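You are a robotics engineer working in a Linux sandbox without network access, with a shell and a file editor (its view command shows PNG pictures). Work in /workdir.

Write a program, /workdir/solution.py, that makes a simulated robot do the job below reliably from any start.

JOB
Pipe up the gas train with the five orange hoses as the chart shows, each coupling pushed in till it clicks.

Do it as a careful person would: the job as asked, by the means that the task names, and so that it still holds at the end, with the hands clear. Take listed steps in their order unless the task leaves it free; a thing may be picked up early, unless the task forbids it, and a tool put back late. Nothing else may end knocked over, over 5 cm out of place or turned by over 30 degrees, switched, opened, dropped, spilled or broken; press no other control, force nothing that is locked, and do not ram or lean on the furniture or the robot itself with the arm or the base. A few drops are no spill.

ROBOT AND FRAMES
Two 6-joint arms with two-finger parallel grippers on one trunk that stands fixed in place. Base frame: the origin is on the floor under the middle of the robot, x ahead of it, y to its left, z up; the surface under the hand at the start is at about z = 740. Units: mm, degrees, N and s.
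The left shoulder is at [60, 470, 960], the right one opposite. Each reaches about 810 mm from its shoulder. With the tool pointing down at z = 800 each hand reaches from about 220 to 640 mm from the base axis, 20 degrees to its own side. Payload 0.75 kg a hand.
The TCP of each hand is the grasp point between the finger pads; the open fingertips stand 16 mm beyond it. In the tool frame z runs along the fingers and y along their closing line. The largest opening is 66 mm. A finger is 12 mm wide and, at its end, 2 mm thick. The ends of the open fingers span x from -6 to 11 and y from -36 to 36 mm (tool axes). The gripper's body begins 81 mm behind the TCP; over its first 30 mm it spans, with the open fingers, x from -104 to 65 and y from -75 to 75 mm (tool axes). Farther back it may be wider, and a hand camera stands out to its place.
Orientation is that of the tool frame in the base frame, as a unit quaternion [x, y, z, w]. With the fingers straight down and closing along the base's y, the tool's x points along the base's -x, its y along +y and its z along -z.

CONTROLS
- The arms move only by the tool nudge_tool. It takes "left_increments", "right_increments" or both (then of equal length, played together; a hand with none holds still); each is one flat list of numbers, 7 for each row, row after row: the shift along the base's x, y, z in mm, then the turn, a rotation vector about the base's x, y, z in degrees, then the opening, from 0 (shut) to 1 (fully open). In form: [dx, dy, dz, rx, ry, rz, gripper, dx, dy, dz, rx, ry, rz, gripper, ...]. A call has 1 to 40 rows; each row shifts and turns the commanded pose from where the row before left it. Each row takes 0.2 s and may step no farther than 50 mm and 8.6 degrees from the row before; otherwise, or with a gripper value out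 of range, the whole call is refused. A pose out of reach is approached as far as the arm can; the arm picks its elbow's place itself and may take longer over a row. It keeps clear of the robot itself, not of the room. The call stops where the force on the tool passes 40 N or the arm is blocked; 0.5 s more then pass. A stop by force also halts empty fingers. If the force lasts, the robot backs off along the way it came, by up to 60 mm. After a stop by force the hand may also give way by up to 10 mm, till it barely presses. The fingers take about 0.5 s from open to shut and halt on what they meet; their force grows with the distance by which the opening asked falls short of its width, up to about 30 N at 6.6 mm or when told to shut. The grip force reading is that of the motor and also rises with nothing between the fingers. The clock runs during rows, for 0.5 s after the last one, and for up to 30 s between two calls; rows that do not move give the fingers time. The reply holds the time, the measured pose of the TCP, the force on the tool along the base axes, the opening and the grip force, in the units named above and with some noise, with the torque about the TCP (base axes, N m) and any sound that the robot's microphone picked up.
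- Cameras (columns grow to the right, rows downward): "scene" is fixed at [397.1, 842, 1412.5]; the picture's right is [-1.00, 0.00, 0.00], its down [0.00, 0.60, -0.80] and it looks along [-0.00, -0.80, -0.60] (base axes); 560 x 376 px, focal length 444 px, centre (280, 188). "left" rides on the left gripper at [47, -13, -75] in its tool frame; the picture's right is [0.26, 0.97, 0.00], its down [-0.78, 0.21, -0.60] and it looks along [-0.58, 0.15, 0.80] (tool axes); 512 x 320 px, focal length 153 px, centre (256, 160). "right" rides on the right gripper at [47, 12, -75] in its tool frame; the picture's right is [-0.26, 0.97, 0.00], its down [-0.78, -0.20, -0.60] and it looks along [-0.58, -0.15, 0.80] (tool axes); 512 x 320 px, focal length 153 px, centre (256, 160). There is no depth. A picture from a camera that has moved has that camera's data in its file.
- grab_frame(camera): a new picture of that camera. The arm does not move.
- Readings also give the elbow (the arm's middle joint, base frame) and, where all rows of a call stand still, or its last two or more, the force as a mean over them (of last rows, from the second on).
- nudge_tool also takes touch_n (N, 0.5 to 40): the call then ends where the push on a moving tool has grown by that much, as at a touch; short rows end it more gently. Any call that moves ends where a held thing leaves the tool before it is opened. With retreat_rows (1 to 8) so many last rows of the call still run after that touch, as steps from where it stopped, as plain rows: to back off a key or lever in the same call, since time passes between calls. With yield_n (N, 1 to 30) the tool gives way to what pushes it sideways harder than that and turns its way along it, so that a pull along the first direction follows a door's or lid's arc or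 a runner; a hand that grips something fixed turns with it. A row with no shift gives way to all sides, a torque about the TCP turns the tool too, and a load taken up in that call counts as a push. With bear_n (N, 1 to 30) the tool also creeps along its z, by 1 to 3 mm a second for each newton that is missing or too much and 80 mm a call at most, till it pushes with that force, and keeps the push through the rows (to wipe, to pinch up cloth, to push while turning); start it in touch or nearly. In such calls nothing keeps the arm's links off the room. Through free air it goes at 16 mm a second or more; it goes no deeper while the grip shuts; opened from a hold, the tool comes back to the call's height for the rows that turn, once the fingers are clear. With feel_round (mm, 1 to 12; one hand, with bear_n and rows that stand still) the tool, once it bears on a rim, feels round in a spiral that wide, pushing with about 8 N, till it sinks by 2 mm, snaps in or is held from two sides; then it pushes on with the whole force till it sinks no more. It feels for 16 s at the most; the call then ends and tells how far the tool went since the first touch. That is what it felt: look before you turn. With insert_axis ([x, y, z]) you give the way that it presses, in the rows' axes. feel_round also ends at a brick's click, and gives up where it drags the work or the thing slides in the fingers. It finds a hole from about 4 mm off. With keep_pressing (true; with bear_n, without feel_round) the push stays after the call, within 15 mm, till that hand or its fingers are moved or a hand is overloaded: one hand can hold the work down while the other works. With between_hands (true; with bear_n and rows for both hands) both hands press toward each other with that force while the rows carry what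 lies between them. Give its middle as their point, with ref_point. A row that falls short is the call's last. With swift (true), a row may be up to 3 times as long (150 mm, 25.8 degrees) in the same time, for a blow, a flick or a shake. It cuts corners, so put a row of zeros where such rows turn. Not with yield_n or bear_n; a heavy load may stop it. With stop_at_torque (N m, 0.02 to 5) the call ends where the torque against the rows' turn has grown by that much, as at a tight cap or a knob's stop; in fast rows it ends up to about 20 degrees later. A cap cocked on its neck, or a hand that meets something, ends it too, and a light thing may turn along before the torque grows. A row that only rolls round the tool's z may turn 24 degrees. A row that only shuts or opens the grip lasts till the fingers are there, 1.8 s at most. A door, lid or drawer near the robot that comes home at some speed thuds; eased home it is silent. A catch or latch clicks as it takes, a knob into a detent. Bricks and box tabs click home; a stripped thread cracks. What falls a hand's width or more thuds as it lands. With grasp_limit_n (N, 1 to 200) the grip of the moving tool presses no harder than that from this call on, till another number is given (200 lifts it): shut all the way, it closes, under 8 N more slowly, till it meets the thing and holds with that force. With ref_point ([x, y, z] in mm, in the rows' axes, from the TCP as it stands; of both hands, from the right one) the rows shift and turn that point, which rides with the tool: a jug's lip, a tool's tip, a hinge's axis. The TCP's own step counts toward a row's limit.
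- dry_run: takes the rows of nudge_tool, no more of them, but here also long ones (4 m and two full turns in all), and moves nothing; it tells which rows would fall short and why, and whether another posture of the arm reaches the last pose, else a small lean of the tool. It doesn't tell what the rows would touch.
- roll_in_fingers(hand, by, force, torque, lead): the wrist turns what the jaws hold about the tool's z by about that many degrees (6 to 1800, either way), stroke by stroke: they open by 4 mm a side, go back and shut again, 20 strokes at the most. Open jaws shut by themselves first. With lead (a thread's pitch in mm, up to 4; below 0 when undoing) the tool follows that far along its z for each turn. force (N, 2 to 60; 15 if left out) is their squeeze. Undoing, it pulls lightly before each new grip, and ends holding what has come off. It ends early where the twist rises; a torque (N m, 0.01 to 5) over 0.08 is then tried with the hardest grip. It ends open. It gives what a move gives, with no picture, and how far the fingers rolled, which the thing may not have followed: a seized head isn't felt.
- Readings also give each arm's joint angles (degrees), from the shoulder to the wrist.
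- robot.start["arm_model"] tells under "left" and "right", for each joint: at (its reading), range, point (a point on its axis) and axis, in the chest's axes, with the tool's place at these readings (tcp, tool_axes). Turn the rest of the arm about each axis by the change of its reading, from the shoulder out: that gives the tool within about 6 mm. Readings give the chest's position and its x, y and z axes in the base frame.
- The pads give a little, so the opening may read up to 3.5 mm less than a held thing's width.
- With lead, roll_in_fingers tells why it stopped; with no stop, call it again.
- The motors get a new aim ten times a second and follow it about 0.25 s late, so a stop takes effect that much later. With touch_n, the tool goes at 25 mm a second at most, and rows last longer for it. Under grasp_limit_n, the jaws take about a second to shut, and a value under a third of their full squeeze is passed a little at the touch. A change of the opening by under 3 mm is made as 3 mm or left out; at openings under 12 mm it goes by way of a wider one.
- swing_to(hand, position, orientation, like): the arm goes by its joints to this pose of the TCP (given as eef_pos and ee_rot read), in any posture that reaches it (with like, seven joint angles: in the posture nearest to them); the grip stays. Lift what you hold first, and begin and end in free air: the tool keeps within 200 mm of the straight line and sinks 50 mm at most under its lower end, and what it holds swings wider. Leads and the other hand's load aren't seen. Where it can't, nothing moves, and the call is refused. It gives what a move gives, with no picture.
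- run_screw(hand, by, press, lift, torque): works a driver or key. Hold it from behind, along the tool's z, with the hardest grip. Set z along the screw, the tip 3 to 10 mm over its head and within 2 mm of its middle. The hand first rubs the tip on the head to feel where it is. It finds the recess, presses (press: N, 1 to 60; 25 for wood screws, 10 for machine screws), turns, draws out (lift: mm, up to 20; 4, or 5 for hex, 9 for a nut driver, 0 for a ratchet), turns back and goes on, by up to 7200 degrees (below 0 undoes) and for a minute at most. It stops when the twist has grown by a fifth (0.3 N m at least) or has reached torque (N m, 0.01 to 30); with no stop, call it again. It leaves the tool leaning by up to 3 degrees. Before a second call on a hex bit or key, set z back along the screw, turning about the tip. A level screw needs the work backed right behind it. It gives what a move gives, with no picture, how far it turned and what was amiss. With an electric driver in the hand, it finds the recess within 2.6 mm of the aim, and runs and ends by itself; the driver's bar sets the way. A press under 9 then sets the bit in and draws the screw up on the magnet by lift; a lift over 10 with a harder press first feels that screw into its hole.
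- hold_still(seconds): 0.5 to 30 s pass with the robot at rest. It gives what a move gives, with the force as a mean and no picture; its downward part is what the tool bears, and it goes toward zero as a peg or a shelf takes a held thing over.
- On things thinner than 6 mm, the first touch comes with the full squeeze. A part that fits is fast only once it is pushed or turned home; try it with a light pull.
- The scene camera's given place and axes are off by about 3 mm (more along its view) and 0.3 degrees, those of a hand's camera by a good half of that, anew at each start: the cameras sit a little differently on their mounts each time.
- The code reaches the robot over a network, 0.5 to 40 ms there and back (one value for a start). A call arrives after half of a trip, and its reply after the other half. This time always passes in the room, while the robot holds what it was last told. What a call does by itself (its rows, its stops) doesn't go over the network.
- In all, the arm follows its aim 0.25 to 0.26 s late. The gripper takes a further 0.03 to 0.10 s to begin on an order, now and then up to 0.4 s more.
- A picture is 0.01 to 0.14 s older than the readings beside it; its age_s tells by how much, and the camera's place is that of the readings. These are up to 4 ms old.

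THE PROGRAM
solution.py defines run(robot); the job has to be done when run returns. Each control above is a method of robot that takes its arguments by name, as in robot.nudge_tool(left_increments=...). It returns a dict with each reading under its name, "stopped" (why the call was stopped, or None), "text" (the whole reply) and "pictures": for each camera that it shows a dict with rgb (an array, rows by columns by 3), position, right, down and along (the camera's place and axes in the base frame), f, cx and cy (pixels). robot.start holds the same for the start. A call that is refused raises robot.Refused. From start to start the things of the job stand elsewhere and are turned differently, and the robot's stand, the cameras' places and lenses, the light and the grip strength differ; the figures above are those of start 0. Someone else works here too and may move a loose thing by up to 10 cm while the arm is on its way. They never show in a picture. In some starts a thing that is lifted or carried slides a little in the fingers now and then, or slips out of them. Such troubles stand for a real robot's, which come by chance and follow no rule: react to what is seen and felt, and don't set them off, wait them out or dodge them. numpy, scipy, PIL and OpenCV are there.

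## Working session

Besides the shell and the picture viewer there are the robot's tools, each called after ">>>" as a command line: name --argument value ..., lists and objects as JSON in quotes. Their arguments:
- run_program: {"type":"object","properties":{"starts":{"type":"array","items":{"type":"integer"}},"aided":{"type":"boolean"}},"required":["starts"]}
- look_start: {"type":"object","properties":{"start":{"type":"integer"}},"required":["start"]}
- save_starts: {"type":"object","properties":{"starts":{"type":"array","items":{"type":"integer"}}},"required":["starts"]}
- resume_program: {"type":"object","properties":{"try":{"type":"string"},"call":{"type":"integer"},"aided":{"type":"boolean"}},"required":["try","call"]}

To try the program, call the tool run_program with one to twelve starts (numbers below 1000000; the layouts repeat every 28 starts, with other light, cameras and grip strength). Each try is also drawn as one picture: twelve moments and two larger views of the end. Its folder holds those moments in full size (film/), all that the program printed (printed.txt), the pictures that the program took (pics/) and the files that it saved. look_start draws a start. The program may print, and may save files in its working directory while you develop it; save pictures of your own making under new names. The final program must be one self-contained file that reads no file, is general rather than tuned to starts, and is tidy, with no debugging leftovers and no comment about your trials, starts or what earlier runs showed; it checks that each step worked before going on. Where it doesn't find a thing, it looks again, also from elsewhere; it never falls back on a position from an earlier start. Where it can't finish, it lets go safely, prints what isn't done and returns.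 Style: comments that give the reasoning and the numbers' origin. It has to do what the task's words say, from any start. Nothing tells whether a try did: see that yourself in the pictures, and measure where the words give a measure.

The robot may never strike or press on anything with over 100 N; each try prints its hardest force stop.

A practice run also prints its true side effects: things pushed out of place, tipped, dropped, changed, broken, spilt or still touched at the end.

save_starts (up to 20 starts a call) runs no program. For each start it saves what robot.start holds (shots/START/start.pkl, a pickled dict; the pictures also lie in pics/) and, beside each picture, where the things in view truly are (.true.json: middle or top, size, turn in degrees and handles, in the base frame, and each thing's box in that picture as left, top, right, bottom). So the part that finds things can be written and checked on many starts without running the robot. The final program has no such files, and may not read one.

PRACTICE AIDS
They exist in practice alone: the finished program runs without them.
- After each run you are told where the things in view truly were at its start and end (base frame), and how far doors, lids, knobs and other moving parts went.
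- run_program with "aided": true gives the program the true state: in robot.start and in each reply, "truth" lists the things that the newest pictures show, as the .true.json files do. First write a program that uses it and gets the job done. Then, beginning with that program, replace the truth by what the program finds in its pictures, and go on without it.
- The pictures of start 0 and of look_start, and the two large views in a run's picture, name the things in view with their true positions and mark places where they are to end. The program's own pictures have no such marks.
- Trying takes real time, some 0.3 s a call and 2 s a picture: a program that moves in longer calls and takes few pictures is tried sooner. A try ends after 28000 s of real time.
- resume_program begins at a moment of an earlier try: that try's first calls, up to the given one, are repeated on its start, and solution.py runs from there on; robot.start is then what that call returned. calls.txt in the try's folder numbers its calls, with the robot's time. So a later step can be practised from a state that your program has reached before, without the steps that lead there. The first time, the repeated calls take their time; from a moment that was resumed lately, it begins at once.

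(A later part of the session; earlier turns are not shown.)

```bash
cd /workdir && cat src/c_find.py src/d_arm.py
```

```text
# ---------------------------------------------------------------- finding couplings

class CouplingModel:
    """The edges of nut, stem and sleeve. The nut has flats toward its y axis."""
    PLAIN, SLEEVE, FACET = range(3)
    FAINT = .08  # in the hand's shadow the nut is nearly as grey as the table

    def outline(self, eye, coarse):
        edges, toward = Outline(), level(eye)
        side, distance = np.cross(UP, toward), norm(eye[:2])
        shade = 6.5 * eye[2] / max(distance, 1)  # how much of stem or sleeve the nut hides
        for s in (1, -1):
            out = s * side + toward * 4 / distance
            along = np.linspace(1.5, TIP - NUT_HALF - 2.5, 6)
            edges.add(out * STEM_RADIUS + np.outer(NUT_HALF + along, UP), UP, out, self.PLAIN, along > -shade)
            along = np.linspace(.12, .88, 5) * SLEEVE_LENGTH
            radii = np.interp(along, [0, SLEEVE_LENGTH], SLEEVE_RADII)
            edges.add(np.outer(radii, out) - np.outer(NUT_HALF + along, UP), UP, out, self.SLEEVE, along > shade)
        angles = np.linspace(-.6, .6, 5)
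        rim = np.outer(np.cos(angles), toward) * np.sign(TIP - eye[2]) + np.outer(np.sin(angles), side)
        edges.add(rim * (STEM_RADIUS - .8) + UP * TIP, np.cross(UP, rim), UP, self.PLAIN)
        corners = np.array([heading(k * 60 * DEG) for k in range(6)]) * NUT_CORNER
        middles = (corners + np.roll(corners, -1, 0)) / 2
        facing = ((eye - middles) * middles).sum(1) > .06 * norm(eye) * NUT_FLAT
        for k in range(6):
            inner = facing[k] and facing[k - 1]
            edges.add(corners[k] + np.outer(np.linspace(-.8, .8, 5) * NUT_HALF, UP), UP, unit(corners[k]),
                      self.FACET if inner else self.PLAIN, (facing[k] or facing[k - 1]) and not (inner and coarse))
            flat = corners[(k + 1) % 6] - corners[k]
            for s in (1, -1):
                points = middles[k] + np.outer([-.28, 0, .28], flat) + s * NUT_HALF * UP
                far_rim = (s * eye[2] > NUT_HALF) & (abs(points @ side) > SLEEVE_RADII[0] + .5)
                edges.add(points, unit(flat), s * UP, self.PLAIN, facing[k] | far_rim)
        return edges.arrays()

    def likely(self, view, kinds, line, brightening):
        orange = sample(view.orange, line)
        inside, outside = orange[:, :-8], orange[:, 8:]
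        return np.where(kinds[:, None] == self.SLEEVE, inside * (1 - outside), 1 - inside)


class Coupling:
    """A coupling's place: the nut's centre, and its frame, whose z is the way the stem points."""

    def __init__(self, centre, axis, flat=UP):
        across = unit(np.cross(flat + [1e-3, 2e-3, 0], axis))
        self.centre, self.frame = centre, np.c_[across, np.cross(axis, across), axis]
        self.score, self.trouble = 0., 0.  # how surely it is seen, and how awkwardly it lies

    @property
    def tip(self):
        return self.centre + self.axis * TIP

    @property
    def axis(self):
        return self.frame[:, 2]

    @property
    def lying(self):
        return self.centre[2] < TABLE + 22 and abs(self.axis[2]) < .35

    def fit(self, views, shift, spin, reach=4):
        """Refine by the edges in the views. shift and spin are the doubts in its place and its turn:
        one number or one for each of its axes. Returns the share of edges that were found."""
        prior = np.zeros((6, 6))
        prior[:3, :3] = self.frame * np.square(shift) @ self.frame.T
        prior[3:, 3:] = self.frame * np.square(spin) @ self.frame.T
        schedule = [step for step in [(9, 4.5), (6, 2.5), (4, 1.5), (3, .8), (2, .5)] if step[0] <= reach]
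        x, _, _, found = fit_edges(views, CouplingModel(), self.centre, self.frame, self.centre, prior, schedule)
        self.centre, self.frame = self.centre + x[:3], turn(x[3:]) @ self.frame
        return found.mean() if len(found) else 0.


# Probes around the place where the hose enters the nut: mm toward the tip, and across.
PROBES = np.array([[-3, 0], [-8, 0], [-14, 0], [-21, 0],  # hose
                   [4, 3], [4, -3], [11, 3], [11, -3], [18, 3], [18, -3],  # nut
                   [4, 13], [4, -13], [16, 13], [16, -13], [28, 7], [28, -7], [-7, 10], [-7, -10]], np.float32)


def end_score(view, pixels, along, across):
    """How much the picture looks like a hose ending in a nut, from 0 to 1. along and across are
    the pixel steps of a millimetre. The hose's own red tells how bright white is just there."""
    probes = pixels[..., None, :] + PROBES[:, :1] * along[..., None, :] + PROBES[:, 1:] * across[..., None, :]
    orange, pale = sample(view.orange, probes), sample(view.pale, probes)
    white = sample(view.red, probes[..., :4, :]).mean(-1) + .02
    nut, around = pale[..., 4:10].mean(-1) / white, pale[..., 10:] / white[..., None]
    contrast = ramp(abs(nut[..., None] - around) - .14, .2).mean(-1)
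    return (orange[..., :4].mean(-1)**2 * (1 - orange[..., 4:10].mean(-1))**3 * (1 - orange[..., 10:].mean(-1))**2
            * ramp(nut - .68, .55) * (.2 + .8 * contrast))


def coupling_score(views, centres, axes):
    """The views' joint support for couplings at these places; near views that see them side-on count most."""
    support, weights = 0, .3
    for view in views:
        rears, sight = centres - axes * NUT_HALF, unit(centres - view.eye)
        pixels, normal = view.project(rears), np.cross(axes, sight)
        along, across = view.project(rears + axes) - pixels, view.project(rears + unit(normal)) - pixels
        weight = (view.sees(centres) & view.sees(rears - axes * 12)) * np.minimum(2 * norm(along, axis=-1), 1) * norm(normal, axis=-1)
        support, weights = support + weight * end_score(view, pixels, along, across), weights + weight
    return support / weights


def hose_ends(view):
    """Pixels and picture directions of all that looks like a hose's end."""
    solid = (view.orange > .5).astype(np.uint8)
    rim = cv2.morphologyEx(solid, cv2.MORPH_GRADIENT, np.ones((2, 2), np.uint8)) > 0
    bright = cv2.dilate(view.pale, np.ones((5, 5), np.uint8)) > .5 * cv2.dilate(view.red * solid, np.ones((3, 3), np.uint8))
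    pixels = np.argwhere(rim & bright & (view.clear > 0))[:, ::-1].astype(np.float32)
    # The hose's width gives the scale; its direction is sought.
    radius = cv2.dilate(cv2.distanceTransform(solid, cv2.DIST_L2, 3), np.ones((9, 9), np.uint8))
    scale = np.maximum(sample(radius, pixels) - .3, 1.1)[:, None, None] / SLEEVE_RADII[1]
    ways = np.array([heading(a)[:2] for a in np.arange(24) * 15 * DEG], np.float32)
    scores = np.max([end_score(view, pixels[:, None], ways * scale * size, ways[:, ::-1] * [-1, 1] * scale)
                     for size in (.6, 1.)], 0) if len(pixels) else np.zeros((0, 1))
    ends = []
    for k in np.argsort(-scores.max(1)):
        if scores[k].max() < .3 or len(ends) == 24:
            break
        way = ways[scores[k].argmax()]
        if all(norm(pixels[k] - p) > 12 * scale[k].item() or way @ w < 0 for p, w in ends):
            ends.append((pixels[k], way))
    return ends


def find_couplings(views, allowed):
    """Couplings in the region where allowed(points) holds, best first.

    A hose end in one picture leaves a distance and a slant open. Either it lies on the table, or
    the other views settle them; the edges decide between the two.
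    """
    guesses, slants = [], np.linspace(-48, 48, 9)[:, None] * DEG
    for view in views:
        for pixel, way in hose_ends(view):
            ray = view.ray(pixel)
            sideways = unit(view.ray(pixel + way) - ray)
            rears = view.eye + np.outer(np.arange(70, 1500, 4), ray)
            rears = rears[allowed(rears) & (rears[:, 2] > TABLE + 12)]
            slanted = np.cos(slants) * sideways + np.sin(slants) * ray
            slanted = slanted[slanted[:, 2] < .2]  # a loose end does not point up
            options = [((rears[:, None] + slanted * NUT_HALF).reshape(-1, 3), np.tile(slanted, (len(rears), 1)), False)]
            if ray[2] < -.2:
                rears = view.eye + np.outer((TABLE + NUT_FLAT + np.array([0, 4, 8, 12]) - view.eye[2]) / ray[2], ray)
                rears, flat = rears[allowed(rears)], unit(sideways - ray * sideways[2] / ray[2])
                options.append((rears + flat * NUT_HALF, np.tile(flat, (len(rears), 1)), True))
            for centres, axes, lying in options:
                if len(centres):
                    scores = coupling_score(views, centres, axes) - lying * .006 * (centres[:, 2] - TABLE - NUT_FLAT)
                    guesses.append((scores.max(), lying, Coupling(centres[scores.argmax()], axes[scores.argmax()])))
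    found, tried = [], []
    for score, lying, c in sorted(guesses, key=lambda guess: -guess[0]):
        if score > .25 and not any(lying == other and norm(c.centre - at) < 6 for at, other in tried):
            tried.append((c.centre, lying))
            edges = c.fit(views, (3, 1.5, 3) if lying else 3, np.array([4 if lying else 12, 12, 8]) * DEG)
            c.score = np.sqrt(coupling_score(views, c.centre, c.axis)) * ramp(edges - .42, .5) * (1 if c.lying else .8)
            found.append(c)
    kept = []
    for c in sorted(found, key=lambda c: -c.score):
        if c.score > .2 and all(norm(c.centre - other.centre) > 13 for other in kept):
            kept.append(c)
    return kept


def refind(coupling, view, radius):
    """The coupling as a near view shows it, within radius of where it was thought to be, or None.
    One view says little about distance, so that stays near the old estimate, or the table's."""
    normal = UP if coupling.lying else unit(coupling.centre - view.eye)
    side = unit(np.cross(normal, coupling.axis))
    ticks = np.arange(-radius, radius + .1, 2.)
    u, v, angle = [g.reshape(-1, 1) for g in np.meshgrid(ticks, ticks, np.arange(-30, 31, 10) * DEG)]
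    centres, axes = coupling.centre + u * side + v * np.cross(side, normal), turn(angle * normal) @ coupling.axis
    scores = coupling_score([view], centres, axes) * np.exp(-(u**2 + v**2) / (2 * radius)**2 - angle**2 / 2)[:, 0]
    best = scores.argmax()
    tries = []
    for centre, axis, spin, handicap in ((coupling.centre, coupling.axis, 3, 0), (centres[best], axes[best], 8, .06)):
        for roll in (0, 30 * DEG):
            c = Coupling(centre, axis, turn(axis * roll) @ normal)
            edges = c.fit([view], (2.5, 1.5 if coupling.lying else 2.5, 2.5), np.array([3, spin, 8]) * DEG, 6)
            support = coupling_score([view], c.centre, c.axis)
            c.score = (edges + .5 * support - handicap) * (support > .08)
            tries.append(c)
    best = max(tries, key=lambda c: c.score)
    print("   refind %.2f" % scores.max(), [round(c.score, 2) for c in tries], best.centre - coupling.centre, best.axis, coupling.axis) #D
    return best if best.score > .5 else None


def trace(views, start, way, allowed):
    """Follow a hose in the views from a nut's rear face to its other coupling.

    A beam search lays smooth curves of the hose's length, 10 mm at a time, and keeps those that run
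    on orange in most views. Returns the curve, the coupling and how well the views bear them out.
    """
    step, beam = 10., 500
    gaps = [cv2.distanceTransform((view.orange < .3).astype(np.uint8), cv2.DIST_L2, 3) for view in views]
    bends = np.array([[0., 0.]] + [heading(k * 2 * np.pi / count)[:2] * size
                                   for size, count in ((.12, 6), (.27, 10), (.5, 12)) for k in range(count)])

    def misfit(points):
        """0 on the hose and 1 well off it, over the views; what a view can't see counts half."""
        return np.mean([np.where(view.sees(points), np.minimum(
            sample(gap, view.project(points)) * view.depth(points) / view.focal / 5, 1), .5)
            for view, gap in zip(views, gaps)], 0)

    curves, ways, costs, best = np.array([[start, start + way * step]]), np.array([way]), np.zeros(1), (np.inf,)
    for count in range(2, int((HOSE_LENGTH + 60) / step)):
        side = unit(np.cross(ways, [.36, .48, .8]))
        onward = unit(ways[:, None] + bends[:, :1] * side[:, None] + bends[:, 1:] * np.cross(ways, side)[:, None])
        points = curves[:, -1:] + step * onward
        total = costs[:, None] + misfit(points) + .9 * (bends**2).sum(1) + np.maximum(TABLE + 2 - points[..., 2], 0) / 3
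        points, onward, total = points.reshape(-1, 3), onward.reshape(-1, 3), total.ravel()
        order = np.argsort(total)[:beam * 8]
        cells = np.c_[points[order] / 4, onward[order] * 4].round()  # alike curves would crowd out the rest
        order = order[np.sort(np.unique(cells, axis=0, return_index=True)[1])[:beam]]
        curves = np.concatenate([curves[order // len(bends)], points[order, None]], 1)
        ways, costs = onward[order], total[order]
        for past in (-3, 0, 3) if count * step > HOSE_LENGTH else ():
            centres = curves[:, -1] + ways * (NUT_HALF + past)
            support = coupling_score(views, centres, ways) * allowed(centres)
            merit = costs / count - .4 * support
            k = merit.argmin()
            best = min(best, (merit[k], curves[k], Coupling(centres[k], ways[k]), support[k]), key=lambda b: b[0])
    _, curve, end, support = best
    end.fit(views, 3, np.array([8, 8, 10]) * DEG)
    end.score = support
    return curve, end, 1 - misfit(curve).mean()


# ---------------------------------------------------------------- arm control

# The joints' servo stiffness in N m per radian, from pressing on a fixed thing.
STIFFNESS = np.array([100., 150., 160., 25., 60., 10.])
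# How far an aim has to lead a joint: against the load (per N m), and against friction, which
# has a fixed part and one that grows with the load. Fitted to the readings of free moves.
SAG = np.array([0, .145, .15, 1., .5, 0]) * DEG
FRICTION = np.array([.2, .05, 0, .17, .15, .25]) * DEG
LOAD_FRICTION = np.array([0, .09, .11, 0, 0, 0]) * DEG
OPENING = 66.


def loads(side, q):
    """The torque of the arm's weight on each joint in N m, taking the links as four point masses."""
    elbow, wrist, _, tool, axes = chain(side, q)
    pivots = np.array([SHOULDER[side], SHOULDER[side], elbow, wrist, wrist, wrist])
    masses = [(.8, (SHOULDER[side] + elbow) / 2, 2), (.7, (elbow + wrist) / 2, 3), (.3, wrist, 4),
              (.75, wrist + tool[:, 2] * 80, 6)]
    return sum(9.8e-3 * kg * (np.cross(UP, at - pivots) * axes).sum(1) * (np.arange(6) < joints)
               for kg, at, joints in masses)


class Arm:
    """One arm, steered in joint space. q is in true angles; read and aim are in the motors' angles."""

    def __init__(self, robot, side, calibration):
        self.robot, self.side, self.calibration, self.grip = robot, side, calibration, 1.
        self.learnt = {1: np.zeros(6), -1: np.zeros(6)}  # further lead needed, by the way a joint moves
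        self.heard = ""
        self.take(robot.start)
        self.aim = self.read.copy()

    @property
    def q(self):
        return self.read + self.calibration.offsets(self.side)

    def pose(self):
        return forward(self.side, self.q)

    def at(self, point):
        """Where a point given in tool axes is."""
        tcp, tool = self.pose()
        return tcp + tool @ point

    def take(self, reply):
        """Keep a reply's readings. The pose is read more finely than the joint angles."""
        side, self.stopped = self.side, reply.get("stopped")
        q = np.array(reply[side + "_joint angles"])[[0, 1, 3, 4, 5, 6]] * DEG * JOINT_SIGN[side]
        tool = Rotation.from_quat(reply[side + "_ee_rot"]).as_matrix()
        self.read = follow(side, q, np.array(reply[side + "_eef_pos"]), tool, 30.)
        self.width = reply[side + "_grip_width"]
        self.force = np.array(reply.get(side + "_mean force", reply[side + "_ft_force"]))
        self.heard += " ".join(row for row in reply.get("text", "").splitlines() if row.startswith("heard"))

    def swing(self, q):
        """Go to q by the robot's own joint move. This also makes the commanded pose known exactly."""
        aim = q - self.calibration.offsets(self.side)
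        tcp, tool = forward(self.side, aim)
        like = np.insert(aim * JOINT_SIGN[self.side] / DEG, 2, 0)
        self.take(self.robot.swing_to(hand=self.side, position=tcp.tolist(), like=like.tolist(),
                                      orientation=Rotation.from_matrix(tool).as_quat().tolist()))
        self.aim = self.read.copy() if self.stopped else aim

    def send(self, aims, grip=None, rest=1, pace=35., **options):
        """Play joint aims as rows of at most pace mm, then rest. False if the call was stopped."""
        self.grip = self.grip if grip is None else grip
        corners = np.array([self.aim, *aims])
        dense = np.vstack([corners[:1]] + [np.linspace(a, b, 3 + int(abs(b - a).max() / DEG))[1:]
                                           for a, b in zip(corners, corners[1:])])
        tcp, tool = forward(self.side, dense)
        effort = np.max([norm(np.diff(tcp, axis=0), axis=1) / pace, abs(np.diff(dense, axis=0)).max(1) / (9 * DEG),
                         norm(turn_of(tool[1:] @ tool[:-1].transpose(0, 2, 1)), axis=1) / (7 * DEG)], 0)
        effort = np.r_[0, np.cumsum(effort + 1e-6)]
        marks = np.r_[np.linspace(0, effort[-1], int(effort[-1]) + 2), [effort[-1]] * rest]
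        steps = np.stack([np.interp(marks, effort, joint) for joint in dense.T], 1)
        tcp, tool = forward(self.side, steps)
        rows = np.c_[np.diff(tcp, axis=0), turn_of(tool[1:] @ tool[:-1].transpose(0, 2, 1)) / DEG,
                     np.full(len(steps) - 1, self.grip)]
        for first in range(0, len(rows), 40):
            part = rows[first:first + 40]
            reply = self.robot.nudge_tool(**{self.side + "_increments": part.ravel().tolist()}, **options)
            self.take(reply)
            self.aim = steps[first + len(part)]
            if self.stopped or "now the measured" in reply["text"]:
                print("STOP", self.side, self.stopped, reply["text"][:300]) #D
                self.aim = self.read.copy()  # the robot has set its commanded pose to the measured one
                return False
        return True

    def fingers(self, grip):
        """Open or shut, and give the fingers time."""
        return self.send([self.aim], grip, rest=3)

    def lead(self, read, way):
        torque = loads(self.side, read)
        return (-SAG * torque + way * (FRICTION + LOAD_FRICTION * abs(torque))
                + np.where(way > 0, self.learnt[1], self.learnt[-1]))

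    def go(self, path, learn=True, **options):
        """Follow a joint path, leading each joint by its lag, and learn the lags from the result."""
        kept, way, last, turned = self.aim - self.read, np.zeros(6), self.read, self.read
        aims = []
        for q in path - self.calibration.offsets(self.side):
            now = np.where(abs(q - last) * LEVER > .15, np.sign(q - last), 0)
            turned = np.where((now != 0) & (now != way), last, turned)
            way, last = np.where(now != 0, now, way), np.where(now != 0, q, last)
            aims.append(last + np.where(way != 0, self.lead(last, way), kept))
        if not self.send(aims, **options):
            return False
        moved = (self.read - turned) * way * LEVER > .25
        for s, learnt in self.learnt.items() if learn else ():
            learnt += (way == s) * np.where(moved, .6 * (last - self.read), s * .1 * DEG)
            np.clip(learnt, -.8 * DEG, .8 * DEG, out=learnt)
        return True

    def move(self, goal, tool=None, point=np.zeros(3), within=None, **options):
        """Take a point of the tool straight to the goal; with within, correct till it is that near."""
        tool = self.pose()[1] if tool is None else tool
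        for _ in range(5 if within else 1):
            if not self.go(line(self.side, self.q, goal, tool, point), **options):
                return False
            if within and norm(self.at(point) - goal) < within:
                break
        return True

    def press(self, force, point, **options):
        """Aim so that the soft joints push a point of the tool with this force and no torque."""
        torque = jacobian(self.side, self.q, self.at(point))[:3].T @ force / 1000
        way = np.clip(torque / STIFFNESS / (.1 * DEG), -1, 1)
        return self.send([self.read + torque / STIFFNESS + self.lead(self.read, way)], **options)
```

```bash
cd /workdir && cat src/e_plan.py src/f_job.py
```

```text
# ---------------------------------------------------------------- keeping clear

# The hand as spheres in tool axes (x, y, z, radius): one finger with y counted from its pad, and
# the body: rail, the blocks on either side of it, and the wrist.
FINGER_SPHERES = np.array([[-3, 2.5, 13, 3], [6.5, 2.5, 13, 3], [-1, 4, 1, 5], [7, 4, 1, 5], [3, 8, -18, 11],
                           [2, 18, -50, 20]])
BODY_SPHERES = np.array([[0, 58, -96, 19], [0, -58, -96, 19], [0, 25, -96, 25], [0, -25, -96, 25], [48, 0, -92, 21],
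                         [-82, 0, -102, 28], [-48, 0, -112, 22], [0, 0, -135, 36], [0, 0, -170, 34], [0, 0, -200, 34]])
PLATFORM_EDGE, PLATFORM_TOP = 185., 835.  # the stand that carries the arms
VESSEL_RADIUS, PLATE_HALF, PLATE_TOP = 35., np.array([44., 350.]), 747.
CHART_GAP = 90.  # nothing goes farther behind the rack than this: the chart stands there


def arm_spheres(side, q, width, held=None):
    """Centres (..., n, 3) and radii of spheres that cover forearm and hand, and a held coupling."""
    elbow, wrist, tcp, tool, _ = chain(side, q)
    finger = FINGER_SPHERES + [0, width / 2, 0, 0]
    hand = [finger, finger * [1, -1, 1, 1], BODY_SPHERES]
    if held is not None:
        hand.append(np.array([[*held.centre, 9], [*held.centre + held.axis * (TIP - 4), 4]]))
    hand = np.vstack(hand)
    centres = tcp[..., None, :] + hand[:, :3] @ np.swapaxes(tool, -1, -2)
    forearm = wrist[..., None, :] + np.array([[.2], [.4], [.6]]) * (elbow - wrist)[..., None, :]
    return np.concatenate([centres, forearm], -2), np.r_[hand[:, 3], [30] * 3]


def beyond(*excess):
    """The distance from a box or cylinder, given how far a point is past each of its faces."""
    excess = np.array(np.broadcast_arrays(*excess))
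    return norm(np.maximum(excess, 0), axis=0) + np.minimum(excess.max(0), 0)


class Room:
    """What the arms have to keep clear of."""

    def __init__(self, calibration):
        self.calibration, self.plugged = calibration, set()
        self.hose = np.zeros((0, 3))  # points along a hose that hangs from the rack
        self.random = np.random.default_rng(0)

    def local(self, points):
        origin, axes = self.calibration.rack()
        return (points - origin) @ axes

    def port(self, name):
        origin, axes = self.calibration.rack()
        return origin + axes @ PORTS[name]

    def distance(self, points):
        """From the stand and the rack."""
        x, y, z = np.moveaxis(self.local(points), -1, 0)
        across = y - (2.5 - np.clip(np.round(2.5 - y / PITCH), 0, 5)) * PITCH
        gaps = [beyond(points[..., 0] - PLATFORM_EDGE, z - PLATFORM_TOP), CHART_GAP - x,
                beyond(np.hypot(points[..., 0] - 60, abs(points[..., 1]) - 470) - 75, z - 1000),
                beyond(abs(x) - PLATE_HALF[0], abs(y) - PLATE_HALF[1], z - PLATE_TOP),
                beyond(np.hypot(x, across) - VESSEL_RADIUS, z - 825),
                beyond(abs(x) - HEAD_HALF[0], abs(across) - HEAD_HALF[1], z - SOCKET_TOP + RING_HEIGHT)]
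        for name in self.plugged:
            gaps.append(beyond(np.hypot(x, y - PORTS[name][1]) - NUT_CORNER, z - SOCKET_TOP - 40))
        return np.min(gaps, 0)

    def clearance(self, side, q, width, held=None, travelling=False):
        """The least gap for joint angles (..., 6). The fingertips may touch the table, and a held
        coupling's own hose is no obstacle, except when travelling, which also shuns the space of
        the finished hoses above the rack and the other arm's side."""
        centres, radii = arm_spheres(side, q, width, held)
        floor = TABLE + np.select([radii > 12, radii < 6], [10, 0 if travelling else -14], 0)
        gaps = np.minimum(self.distance(centres), centres[..., 2] - floor)
        if len(self.hose):
            hose = norm(centres[..., None, :] - self.hose, axis=-1).min(-1) - HOSE_RADIUS
            gaps = np.minimum(gaps, hose + np.where(radii < 12, 0 if travelling else 100, 0))
        if travelling:
            x, y, z = np.moveaxis(self.local(centres), -1, 0)
            gaps = np.min([gaps, beyond(-x - 22, abs(y) - 340, z - 1030), beyond(520 - abs(y), z - 830),
                           centres[..., 1] * np.sign(SHOULDER[side][1]) + 290], 0)
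        return (gaps - radii).min(-1)

    def route(self, side, start, goal, width, held=None, extra=None):
        """The shortest clear joint path, straight or bent through one or two places; None if none.
        Near its ends it need be no clearer than they are. extra(paths) may add to their cost."""
        share = np.linspace(0, 1, 24)[:, None]
        bends = np.array([4 * share * (1 - share), np.sin(2 * np.pi * share) / 2, np.sin(np.pi * share)**.5])
        ends = self.clearance(side, np.array([start, goal]), width, held, True) - 1
        need = np.minimum(14, np.minimum(ends[0] + 70 * share, ends[1] + 70 * (1 - share))[:, 0])
        best, best_cost = np.zeros((3, 6)), np.inf
        for spread in (0, 10, 20, 20, 10, 5, 30, 15, 8, 4):
            count = 60 if spread else 1
            shapes = best + self.random.normal(0, spread * DEG, (count, 3, 6)) * [.7, .7, .7, 1, 1, .5] * .6
            paths = np.clip(start + share * (goal - start) + np.einsum("kso,nkj->nsj", bends, shapes), JOINT_LOW, JOINT_HIGH)
            paths[:, [0, -1]] = start, goal
            short = np.maximum(need - self.clearance(side, paths, width, held, True), 0).sum(1)
            penalty = 30 * short + (extra(paths) if extra else 0)
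            cost = path_length(side, paths) + penalty
            k = cost.argmin()
            if cost[k] < best_cost:
                best, best_cost, path, clear, flawless = shapes[k], cost[k], paths[k], short[k] < 8, penalty[k] < 1
            if flawless and spread in (0, 5):
                break
        return path[1:] if clear else None


def path_length(side, paths):
    """The TCP's way in mm, with 100 mm added for each radian that the tool turns."""
    tcp, tool = forward(side, paths)
    turned = norm(np.diff(tool, axis=-3), axis=(-1, -2)) / np.sqrt(2)
    return (norm(np.diff(tcp, axis=-2), axis=-1) + 100 * turned).sum(-1)


# ---------------------------------------------------------------- choosing grasps

NUT_WIDTHS = 11.5, 17.5  # openings at which the fingers hold a nut: 14 mm over flats, 16 over corners
AJAR, LOOSE = .44, .36  # openings to take a coupling and to let it go beside its neighbour
BACK_OFF = 45.  # how far the hand stops short of a grasp, to look


def in_hand(slant, lying=True):
    """A held coupling in tool axes. It slants from the fingers toward the camera, which so sees it
    side-on and the socket past it. The fingertip's corner stays 5 mm short of the nut's face, or it
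    would land on the socket's ring. A lying nut can be taken only as deep as the table allows."""
    axis, normal = np.array([np.sin(slant), 0, np.cos(slant)]), np.array([-np.cos(slant), 0, np.sin(slant)])
    depth = NUT_FLAT - 1.5 if lying else NUT_FLAT
    centre = np.array([9.5, 0, 16]) - 5.5 * axis - (depth - 15.5 * np.cos(slant) * lying) * normal
    return Coupling(centre, axis, np.array([0, 1., 0]))


def holding(held, centre, axis, closing):
    """The TCP and tool axes that put a held coupling at centre along axis, the fingers closing
    as nearly as can be along closing."""
    closing = unit(closing - axis * (closing @ axis))
    pads = unit(np.array([0, 1., 0]) - held.axis * held.axis[1])
    tool = np.c_[np.cross(closing, axis), closing, axis] @ np.array([np.cross(pads, held.axis), pads, held.axis])
    return centre - tool @ held.centre, tool


def posture_cost(side, q):
    """Small for a posture with room to correct in: off the joint limits and not stretched out."""
    margin = np.minimum(q - JOINT_LOW, JOINT_HIGH - q).min()
    return 2 * max(1 - margin / (15 * DEG), 0) + 2 * max(1 - (q[2] - CRANK) / (45 * DEG), 0)


class Grasp(NamedTuple):
    cost: float
    side: str
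    q: np.ndarray
    held: Coupling  # in tool axes


def grasps(room, side, coupling):
    """Each way that this arm can take the coupling, best first."""
    if coupling.lying:
        across = unit(np.cross(coupling.axis, UP))
        ways = [(turn(coupling.axis * roll * DEG) @ across, abs(roll) / 8) for roll in (0, 10, -10, 20, -20, 30, -30)]
    else:
        ways = [(turn(coupling.axis * roll * DEG) @ coupling.frame[:, 0], 0) for roll in range(0, 360, 15)]
    options, backs = [], []
    for slant in (60, 72, 48, 82):
        held = in_hand(slant * DEG, coupling.lying)
        for closing, cost in ways:
            tcp, tool = holding(held, coupling.centre, coupling.axis, closing)
            for q in inverse(side, tcp, tool):
                back = [b for b in inverse(side, tcp - tool[:, 2] * BACK_OFF, tool) if abs(b - q).max() < 50 * DEG]
                if back:
                    options.append(Grasp(cost + abs(slant - 62) / 15 + posture_cost(side, q), side, q, held))
                    backs.append([q, back[0]])
    gaps = room.clearance(side, np.array(backs), AJAR * OPENING).min(1) if options else []
    return sorted([option._replace(cost=option.cost + max(7 - gap, 0) / 3) for option, gap in zip(options, gaps) if gap > 1],
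                  key=lambda option: option.cost)


def seats(room, side, held, port):
    """Costs, joint angles and azimuths of the ways that this arm can hold the coupling over the port."""
    rows, top = [], room.port(port)
    for azimuth in np.arange(-70, 71, 10) * DEG:
        tcp, tool = holding(held, top + UP * NUT_HALF, -UP, heading(azimuth + 90 * DEG))
        for q in inverse(side, tcp, tool):
            for above in inverse(side, tcp + UP * 20, tool):
                if abs(above - q).max() < 40 * DEG:
                    straight_wrist = max(1 - abs(q[4]) / (15 * DEG), 0)
                    rows.append([posture_cost(side, q) + straight_wrist + (azimuth / (70 * DEG))**2, azimuth, *q, *above])
    rows = np.array(rows).reshape(-1, 14)
    gaps = room.clearance(side, rows[:, 2:8], LOOSE * OPENING)
    rows, gaps = rows[gaps > 1.5], gaps[gaps > 1.5]
    return rows[:, 0] + np.maximum(7 - gaps, 0) / 3, rows[:, 8:], rows[:, 1]


def best_seat(options, q, trail=None):
    """The cost and joint angles of the seat that is best reached from q. If the hose is to hang
    toward the azimuth trail, the hand has to come from another side."""
    costs, joints, azimuths = options
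    if not len(costs):
        return np.inf, None
    costs = costs + abs(joints - q) @ [.2, .2, .2, .45, .45, .45]
    if trail is not None:
        costs = costs + np.maximum(abs(wrapped(trail - azimuths)) - 95 * DEG, 0) / (20 * DEG)
    return costs.min(), joints[costs.argmin()]


class Move(NamedTuple):
    """One coupling's way into one port."""
    cost: float = np.inf
    coupling: Coupling = None
    grasp: Grasp = None
    port: str = None
    trail: float = None


class Planner:
    """Weighs the moves that are open with the room as it is now."""
    TRAILS = 138 * DEG, -138 * DEG  # a first end's hose should hang in front of the rack, beside the hand

    def __init__(self, room):
        self.room, self.known = room, {}

    def once(self, key, compute):
            self.known[key] = compute()

    def move(self, coupling, port, trail=None):
        best = Move()
        for side in SHOULDER:
            for grasp in self.once((side, coupling), lambda: grasps(self.room, side, coupling))[:40]:
                options = self.once((side, port, *grasp.held.centre), lambda: seats(self.room, side, grasp.held, port))
                cost = grasp.cost + best_seat(options, grasp.q, trail)[0]
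                if cost < best.cost:
                    best = Move(cost, coupling, grasp, port, trail)
        return best

    def first_move(self, coupling, pair):
        """The best way to begin a pair with this coupling, with an eye on the hose's other end."""
        moves = []
        for port, other in (pair, pair[::-1]):
            top = self.room.port(port)
            natural = azimuth_of(coupling.centre - coupling.axis * SPAN - top)
            for trail in self.TRAILS:
                later = self.once((port, trail), lambda: self.move(hanging(top, trail)[1], other).cost)
                move = self.move(coupling, port, trail)
                moves.append(move._replace(cost=move.cost + later + 1.5 * abs(wrapped(natural - trail))))
        return min(moves, key=lambda move: move.cost)

    def begin(self, couplings, pairs):
        """For each hose and pair the best first move; then the moves of the best share-out of
        hoses among pairs, cheapest first. A pair that no hose is left for gets an empty move."""
        hoses = group_into_hoses(couplings)
        table = [[min((move._replace(cost=move.cost + c.trouble) for c in hose for move in [self.first_move(c, pair)]),
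                      key=lambda move: move.cost) for hose in hoses] + [Move()] * len(pairs) for pair in pairs]
        rows, columns = linear_sum_assignment([[min(move.cost, 40) for move in row] for row in table])
        return sorted([(table[i][j], pairs[i]) for i, j in zip(rows, columns)], key=lambda item: item[0].cost)


def hanging(top, azimuth):
    """The curve and free coupling of a hose that is plugged in at top only. As seen in the
    pictures, it arches 100 mm over the socket and stands on its tip some 205 mm away."""
    end = Coupling(top * [1, 1, 0] + heading(azimuth) * 205 + UP * (TABLE + 23), heading(azimuth) * .35 - UP * .937)
    u = np.linspace(0, 1, 30)[:, None]
    knots = [top + UP * 30, top + UP * 170, end.centre - end.axis * 200, end.centre - end.axis * 20]
    return sum(k * w * u**n * (1 - u)**(3 - n) for n, (k, w) in enumerate(zip(knots, (1, 3, 3, 1)))), end


def group_into_hoses(couplings):
    """The couplings in twos that seem to share a hose, which lies about straight; the rest singly."""
    def misfit(a, b):
        along = a.centre - b.centre
        return abs(norm(along) - SPAN) / 25 + 4 * (2 - (a.axis - b.axis) @ unit(along))
    hoses, left = [], list(couplings)
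    for a, b in sorted(combinations(couplings, 2), key=lambda two: misfit(*two)):
        if a in left and b in left and misfit(a, b) < 3:
            hoses.append([a, b])
            left = [c for c in left if c not in (a, b)]
    return hoses + [[c] for c in left]


# ---------------------------------------------------------------- the job

PAIRS = [("NITROGEN OUT", "TRAP IN"), ("TRAP OUT", "WASHER IN"), ("WASHER OUT", "DRYER IN"),
         ("DRYER OUT", "FLASK IN"), ("FLASK OUT", "BUBBLER IN")]


class Trouble(Exception):
    """A step did not work; the job looks again and goes on from what it sees."""


def tip_of(coupling):
    return coupling.centre + coupling.axis * TIP


def wrapped(angle):
    return (angle + np.pi) % (2 * np.pi) - np.pi


def azimuth_of(v):
    return np.arctan2(v[1], v[0])


class Job:
    def __init__(self, robot):
        self.robot, self.calibration = robot, Calibration(robot.start)
        self.room = Room(self.calibration)
        self.arms = {side: Arm(robot, side, self.calibration) for side in SHOULDER}
        self.outward = {side: np.sign(SHOULDER[side][1]) for side in SHOULDER}

    # ------------------------------------------------------------ moving and looking

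    def look(self, arm):
        view = View(self.robot.grab_frame(camera=arm.side)["pictures"][arm.side])
        self.calibration.adopt(view, arm.side, arm.read, arm.width)
        view.pinned = self.calibration.update(view, self.room.plugged)
        note("view", eye=view.eye, axes=view.axes, pinned=view.pinned, clear=view.clear > .5, rack=self.calibration.rack(), q=arm.q) #D
        return view

    def travel(self, arm, goal, held=None, extra=None, **options):
        path = self.room.route(arm.side, arm.q, goal, max(arm.width, options.get("grip", 0) * OPENING), held, extra)
        if path is None:
            raise Trouble("no clear way")
        if not arm.go(path, **options):
            raise Trouble("stopped on the way")

    def station(self, arm, tcp, azimuth, pitch):
        """Take the empty hand to a place to look from. False if the arm cannot be there."""
        options = [q for q in inverse(arm.side, np.array(tcp, float), pointing(azimuth * DEG, pitch * DEG))
                   if self.room.clearance(arm.side, q, OPENING, travelling=True) > 8]
        if options:
            self.travel(arm, min(options, key=lambda q: abs(q - arm.q).sum() + abs(q[3])), grip=1., pace=45.)
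        return bool(options)

    def park(self, arm):
        s = self.outward[arm.side]
        if norm(arm.pose()[0] - [310, s * 400, 1070]) > 30:
            self.station(arm, [310, s * 400, 1070], -s * 30, 20)

    def use(self, side):
        """Get the other arm out of the way of this one."""
        for arm in self.arms.values():
            if arm.side != side:
                self.park(arm)
        return self.arms[side]

    def calibrate(self):
        """Find the rack, then look at it from varied postures till both arms know where they are."""
        views = []
        for side, arm in sorted(self.arms.items(), key=lambda item: -self.outward[item[0]] * item[1].pose()[0][1]):
            s = self.outward[side]
            options = inverse(side, np.array([320, s * 230, 1080]), pointing(-s * 15 * DEG, 22 * DEG))
            arm.swing(min(options, key=lambda q: abs(q - arm.q).sum()))
            views.append(View(self.robot.grab_frame(camera=side)["pictures"][side]))
            self.calibration.adopt(views[-1], side, arm.read, arm.width)
        origin, axes, score = find_rack(views)
        self.calibration.begin(origin, axes)
        for view in views:
            self.calibration.update(view)
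        for side, s in self.outward.items():
            arm = self.use(side)
            x, y = self.calibration.rack()[0][:2]
            for place, azimuth, pitch in (([x - 150, y + s * 290, 980], -40, 30), ([x - 90, s * 170, 935], 10, 55),
                                          ([x - 170, s * 110, 1010], 15, 22), ([330, s * 170, 1050], 0, 0)):
                if self.station(arm, place, s * azimuth, pitch):
                    views.append(self.look(arm))
        for view in views:
            self.calibration.place(view)
        print("rack", self.calibration.rack()[0], score, [v.fit for v in views]) #D
        return views

    def scene(self):
        """The fixed camera's view, lined up with the rack."""
        view = View(self.robot.grab_frame(camera="scene")["pictures"]["scene"])
        origin, axes = self.calibration.rack()
        x = fit_edges([view], RackModel(self.room.plugged), origin, axes, view.eye, np.diag([6] * 3 + [.3 * DEG] * 3)**2,
                      [(9, 4), (6, 2.5), (4, 1.5), (3, .8)])[0]
        view.eye, view.axes = view.eye - x[:3], turn(-x[3:]) @ view.axes
        note("view", eye=view.eye, axes=view.axes, pinned=True, clear=view.clear > .5, rack=self.calibration.rack()) #D
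        return view

    def survey(self, side):
        """Views of the table from above."""
        views = []
        for side in [side] + [other for other in self.arms if other != side]:
            arm, s = self.use(side), self.outward[side]
            for place, pitch in (([330, s * 170, 1050], 0), ([370, s * 200, 1040], 18)):
                if self.station(arm, place, 0, pitch):
                    views.append(self.look(arm))
        return views

    def on_bench(self, points):
        x, y, z = np.moveaxis(self.room.local(points), -1, 0)
        seated = (abs(x) < 15) & (z > SOCKET_TOP - 10)
        return (points[..., 0] > PLATFORM_EDGE) & (x < CHART_GAP) & (abs(y) < 620) & (z < 960) & ~seated

    # ------------------------------------------------------------ one coupling

    def pick(self, arm, coupling, q, held):
        """Take the coupling, planned as q and held, looking again on the way. Returns it in tool axes."""
        tool = forward(arm.side, q)[1]
        self.travel(arm, line(arm.side, q, forward(arm.side, q)[0] - tool[:, 2] * BACK_OFF)[-1], grip=AJAR, rest=2)
        for back, radius in ((12, 24), (0, 8), (0, 6)):
            view = self.look(arm)
            self.calibration.place(view)
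            coupling = refind(coupling, view, radius)
            if coupling is None:
                raise Trouble("the coupling is not where it was")
            self.truth("pick", coupling) #D
            tcp, tool = holding(held, coupling.centre, coupling.axis, tool[:, 1])
            if norm(arm.at(held.centre) - coupling.centre) < 2:
                break
            if not arm.move(coupling.centre - tool[:, 2] * back, tool, held.centre, within=1.5 if not back else None, pace=20.):
                raise Trouble("stopped while reaching")
        arm.fingers(0.)
        print("   closed", arm.width) #D
        if not NUT_WIDTHS[0] < arm.width < NUT_WIDTHS[1]:
            raise Trouble("missed the nut")
        return held

    def see_held(self, arm, held, view, doubt=1.):
        """The coupling in tool axes as the view shows it. The pads fix it sideways."""
        if not NUT_WIDTHS[0] < arm.width < NUT_WIDTHS[1]:
            raise Trouble("the coupling slipped out")
        tcp, tool = self.calibration.tool_pose(view)
        tries = []
        for slide in (0, -5, 5):
            c = Coupling(tcp + tool @ (held.centre + held.axis * slide), tool @ held.axis, tool[:, 1])
            c.score = c.fit([view], np.array([2, 1.5, 3]) * doubt, np.array([2, 5, 4]) * DEG * doubt, 6)
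            tries.append(c)
        seen = max(tries, key=lambda c: c.score)
        self.truth("held", seen) #D
        found = Coupling((seen.centre - tcp) @ tool, seen.axis @ tool, np.array([0, 1., 0]))
        print("   held %.2f" % seen.score, found.centre, "slant %.1f side %.1f" % (np.arctan2(found.axis[0], found.axis[2]) / DEG, found.axis[1] / DEG)) #D
        note("held", centre=seen.centre, frame=seen.frame) #D
        if seen.score < .3:
            raise Trouble("the coupling is not seen in the hand")
        return found

    def carry(self, arm, held, port, trail=None, anchor=None):
        """Bring the held coupling upright over the port. trail is the azimuth in which the hose
        should hang, anchor the port that holds its other end."""
        side, (tcp, tool) = arm.side, arm.pose()
        rack = self.calibration.rack()
        arm.move(tcp + UP * (70 if anchor is None else 40) - rack[1][:, 0] * np.clip(self.room.local(tcp)[0] + 130, 0, 40), pace=25.)
        held = self.see_held(arm, held, self.look(arm))
        options = seats(self.room, side, held, port)
        if not options:
            raise Trouble("cannot reach the port with this grip")
        cost = lambda option: option[0] + self.turning_cost(side, arm.q, option[1], option[2], trail)
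        _, q, azimuth = min(options, key=cost)
        top, tool = self.room.port(port), forward(side, q)[1]
        before = line(side, q, top + UP * 32 - rack[1][:, 0] * 65, point=tip_of(held))[-1]
        print("   seat az %.0f" % (azimuth / DEG), q / DEG, "from", arm.q / DEG) #D

        def slack(paths):
            tcp = forward(side, paths)[0]
            tight = 0 if anchor is None else np.maximum(norm(tcp - self.room.port(anchor) - UP * 35, axis=-1) - 270, 0)
            return 3 * (tight + np.maximum(tcp[..., 2] - 980, 0)).sum(-1)
        if trail is not None:
            # Leaning the coupling makes the hose fall over to that side.
            lean = turn(np.cross(UP, heading(trail)) * 30 * DEG)
            leaning = line(side, before, top + UP * 50 - rack[1][:, 0] * 100, lean @ tool, tip_of(held))[-1]
            self.travel(arm, leaning, held, slack, pace=25., rest=3)
        self.travel(arm, before, held, slack, pace=25.)
        arm.move(top + UP * 9, tool, tip_of(held), pace=15.)
        return held

    def turning_cost(self, side, start, q, azimuth, trail):
        cost = abs(q - start)[3:].sum() / np.pi + path_length(side, np.linspace(start, q, 10)) / 400
        if trail is not None:
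            cost += max(abs(wrapped(trail - azimuth)) - 90 * DEG, 0) / (15 * DEG)
        return cost

    def sight(self, arm, held, port, doubt=.6):
        """Look at coupling and socket together. Returns the coupling in tool axes, and where the
        arm's readings will put its tip when that is at the socket's mouth."""
        view = self.look(arm)
        held = self.see_held(arm, held, view, doubt)
        tcp, tool = self.calibration.tool_pose(view)
        miss = tcp + tool @ tip_of(held) - self.room.port(port)
        az = azimuth_of(tool[:, 2]); print("   sight", view.pinned, np.round(view.fit, 2), "miss fwd/side/up", miss @ about(2, az), "tilt", (tool @ held.axis @ about(2, az))[:2] / DEG, "fk-seen", arm.pose()[0] - tcp) #D
        return held, arm.at(tip_of(held)) - miss

    def insert(self, arm, held, port):
        """Put the stem into the socket and push till it clicks."""
        arm.heard = ""
        held, mouth = self.sight(arm, held, port, 1.)
        forward_ = unit(arm.pose()[1][:, 2] * [1, 1, 0])
        for along in (0, 1.3, -1.3, 2.6, -2.6, 4, -4):
            for _ in range(2):
                tool = arm.pose()[1]
                tool = turn(np.cross(tool @ held.axis, -UP)) @ tool
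                arm.move(mouth + forward_ * along + UP * 2.5, tool, tip_of(held), within=.6, pace=10.)
                held, mouth = self.sight(arm, held, port)
                if norm((arm.at(tip_of(held)) - mouth - forward_ * along)[:2]) < .9:
                    break
            arm.move(mouth + forward_ * along - UP * 3, tool, tip_of(held), pace=3., learn=False)
            print("   landed", (arm.at(tip_of(held)) - mouth) @ about(2, azimuth_of(forward_)), arm.force) #D
            arm.press(-UP * 3, tip_of(held), rest=2)
            depth = (mouth - arm.at(tip_of(held)))[2]
            print("   along", along, "pressed", (arm.at(tip_of(held)) - mouth) @ about(2, azimuth_of(forward_)), arm.force) #D
            if depth > 2.2:
                break
            self.sight(arm, held, port) #D
        else:
            raise Trouble("the socket was not found")
        for force in (4, 4, 6, 6, 8, 10, 12, 14, 16, 18, 20, 22):
            arm.press(-UP * force, tip_of(held), rest=2)
            print("   push", force, (arm.at(tip_of(held)) - mouth) @ about(2, azimuth_of(forward_)), arm.force, arm.heard) #D
            if arm.heard:
                break
        arm.press(np.zeros(3), tip_of(held))
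        self.sight(arm, held, port) #D
        if not arm.heard:
            raise Trouble("no click")
        self.room.plugged.add(port)

    def let_go(self, arm):
        tcp, tool = arm.pose()
        arm.fingers(LOOSE)
        arm.move(tcp - unit(tool[:, 2] * [1, 1, 0]) * 35 + UP * 8, pace=15.)
        arm.move(arm.pose()[0] - unit(tool[:, 2] * [1, 1, 0]) * 30 - self.calibration.rack()[1][:, 0] * 30 + UP * 15, pace=25.)
```

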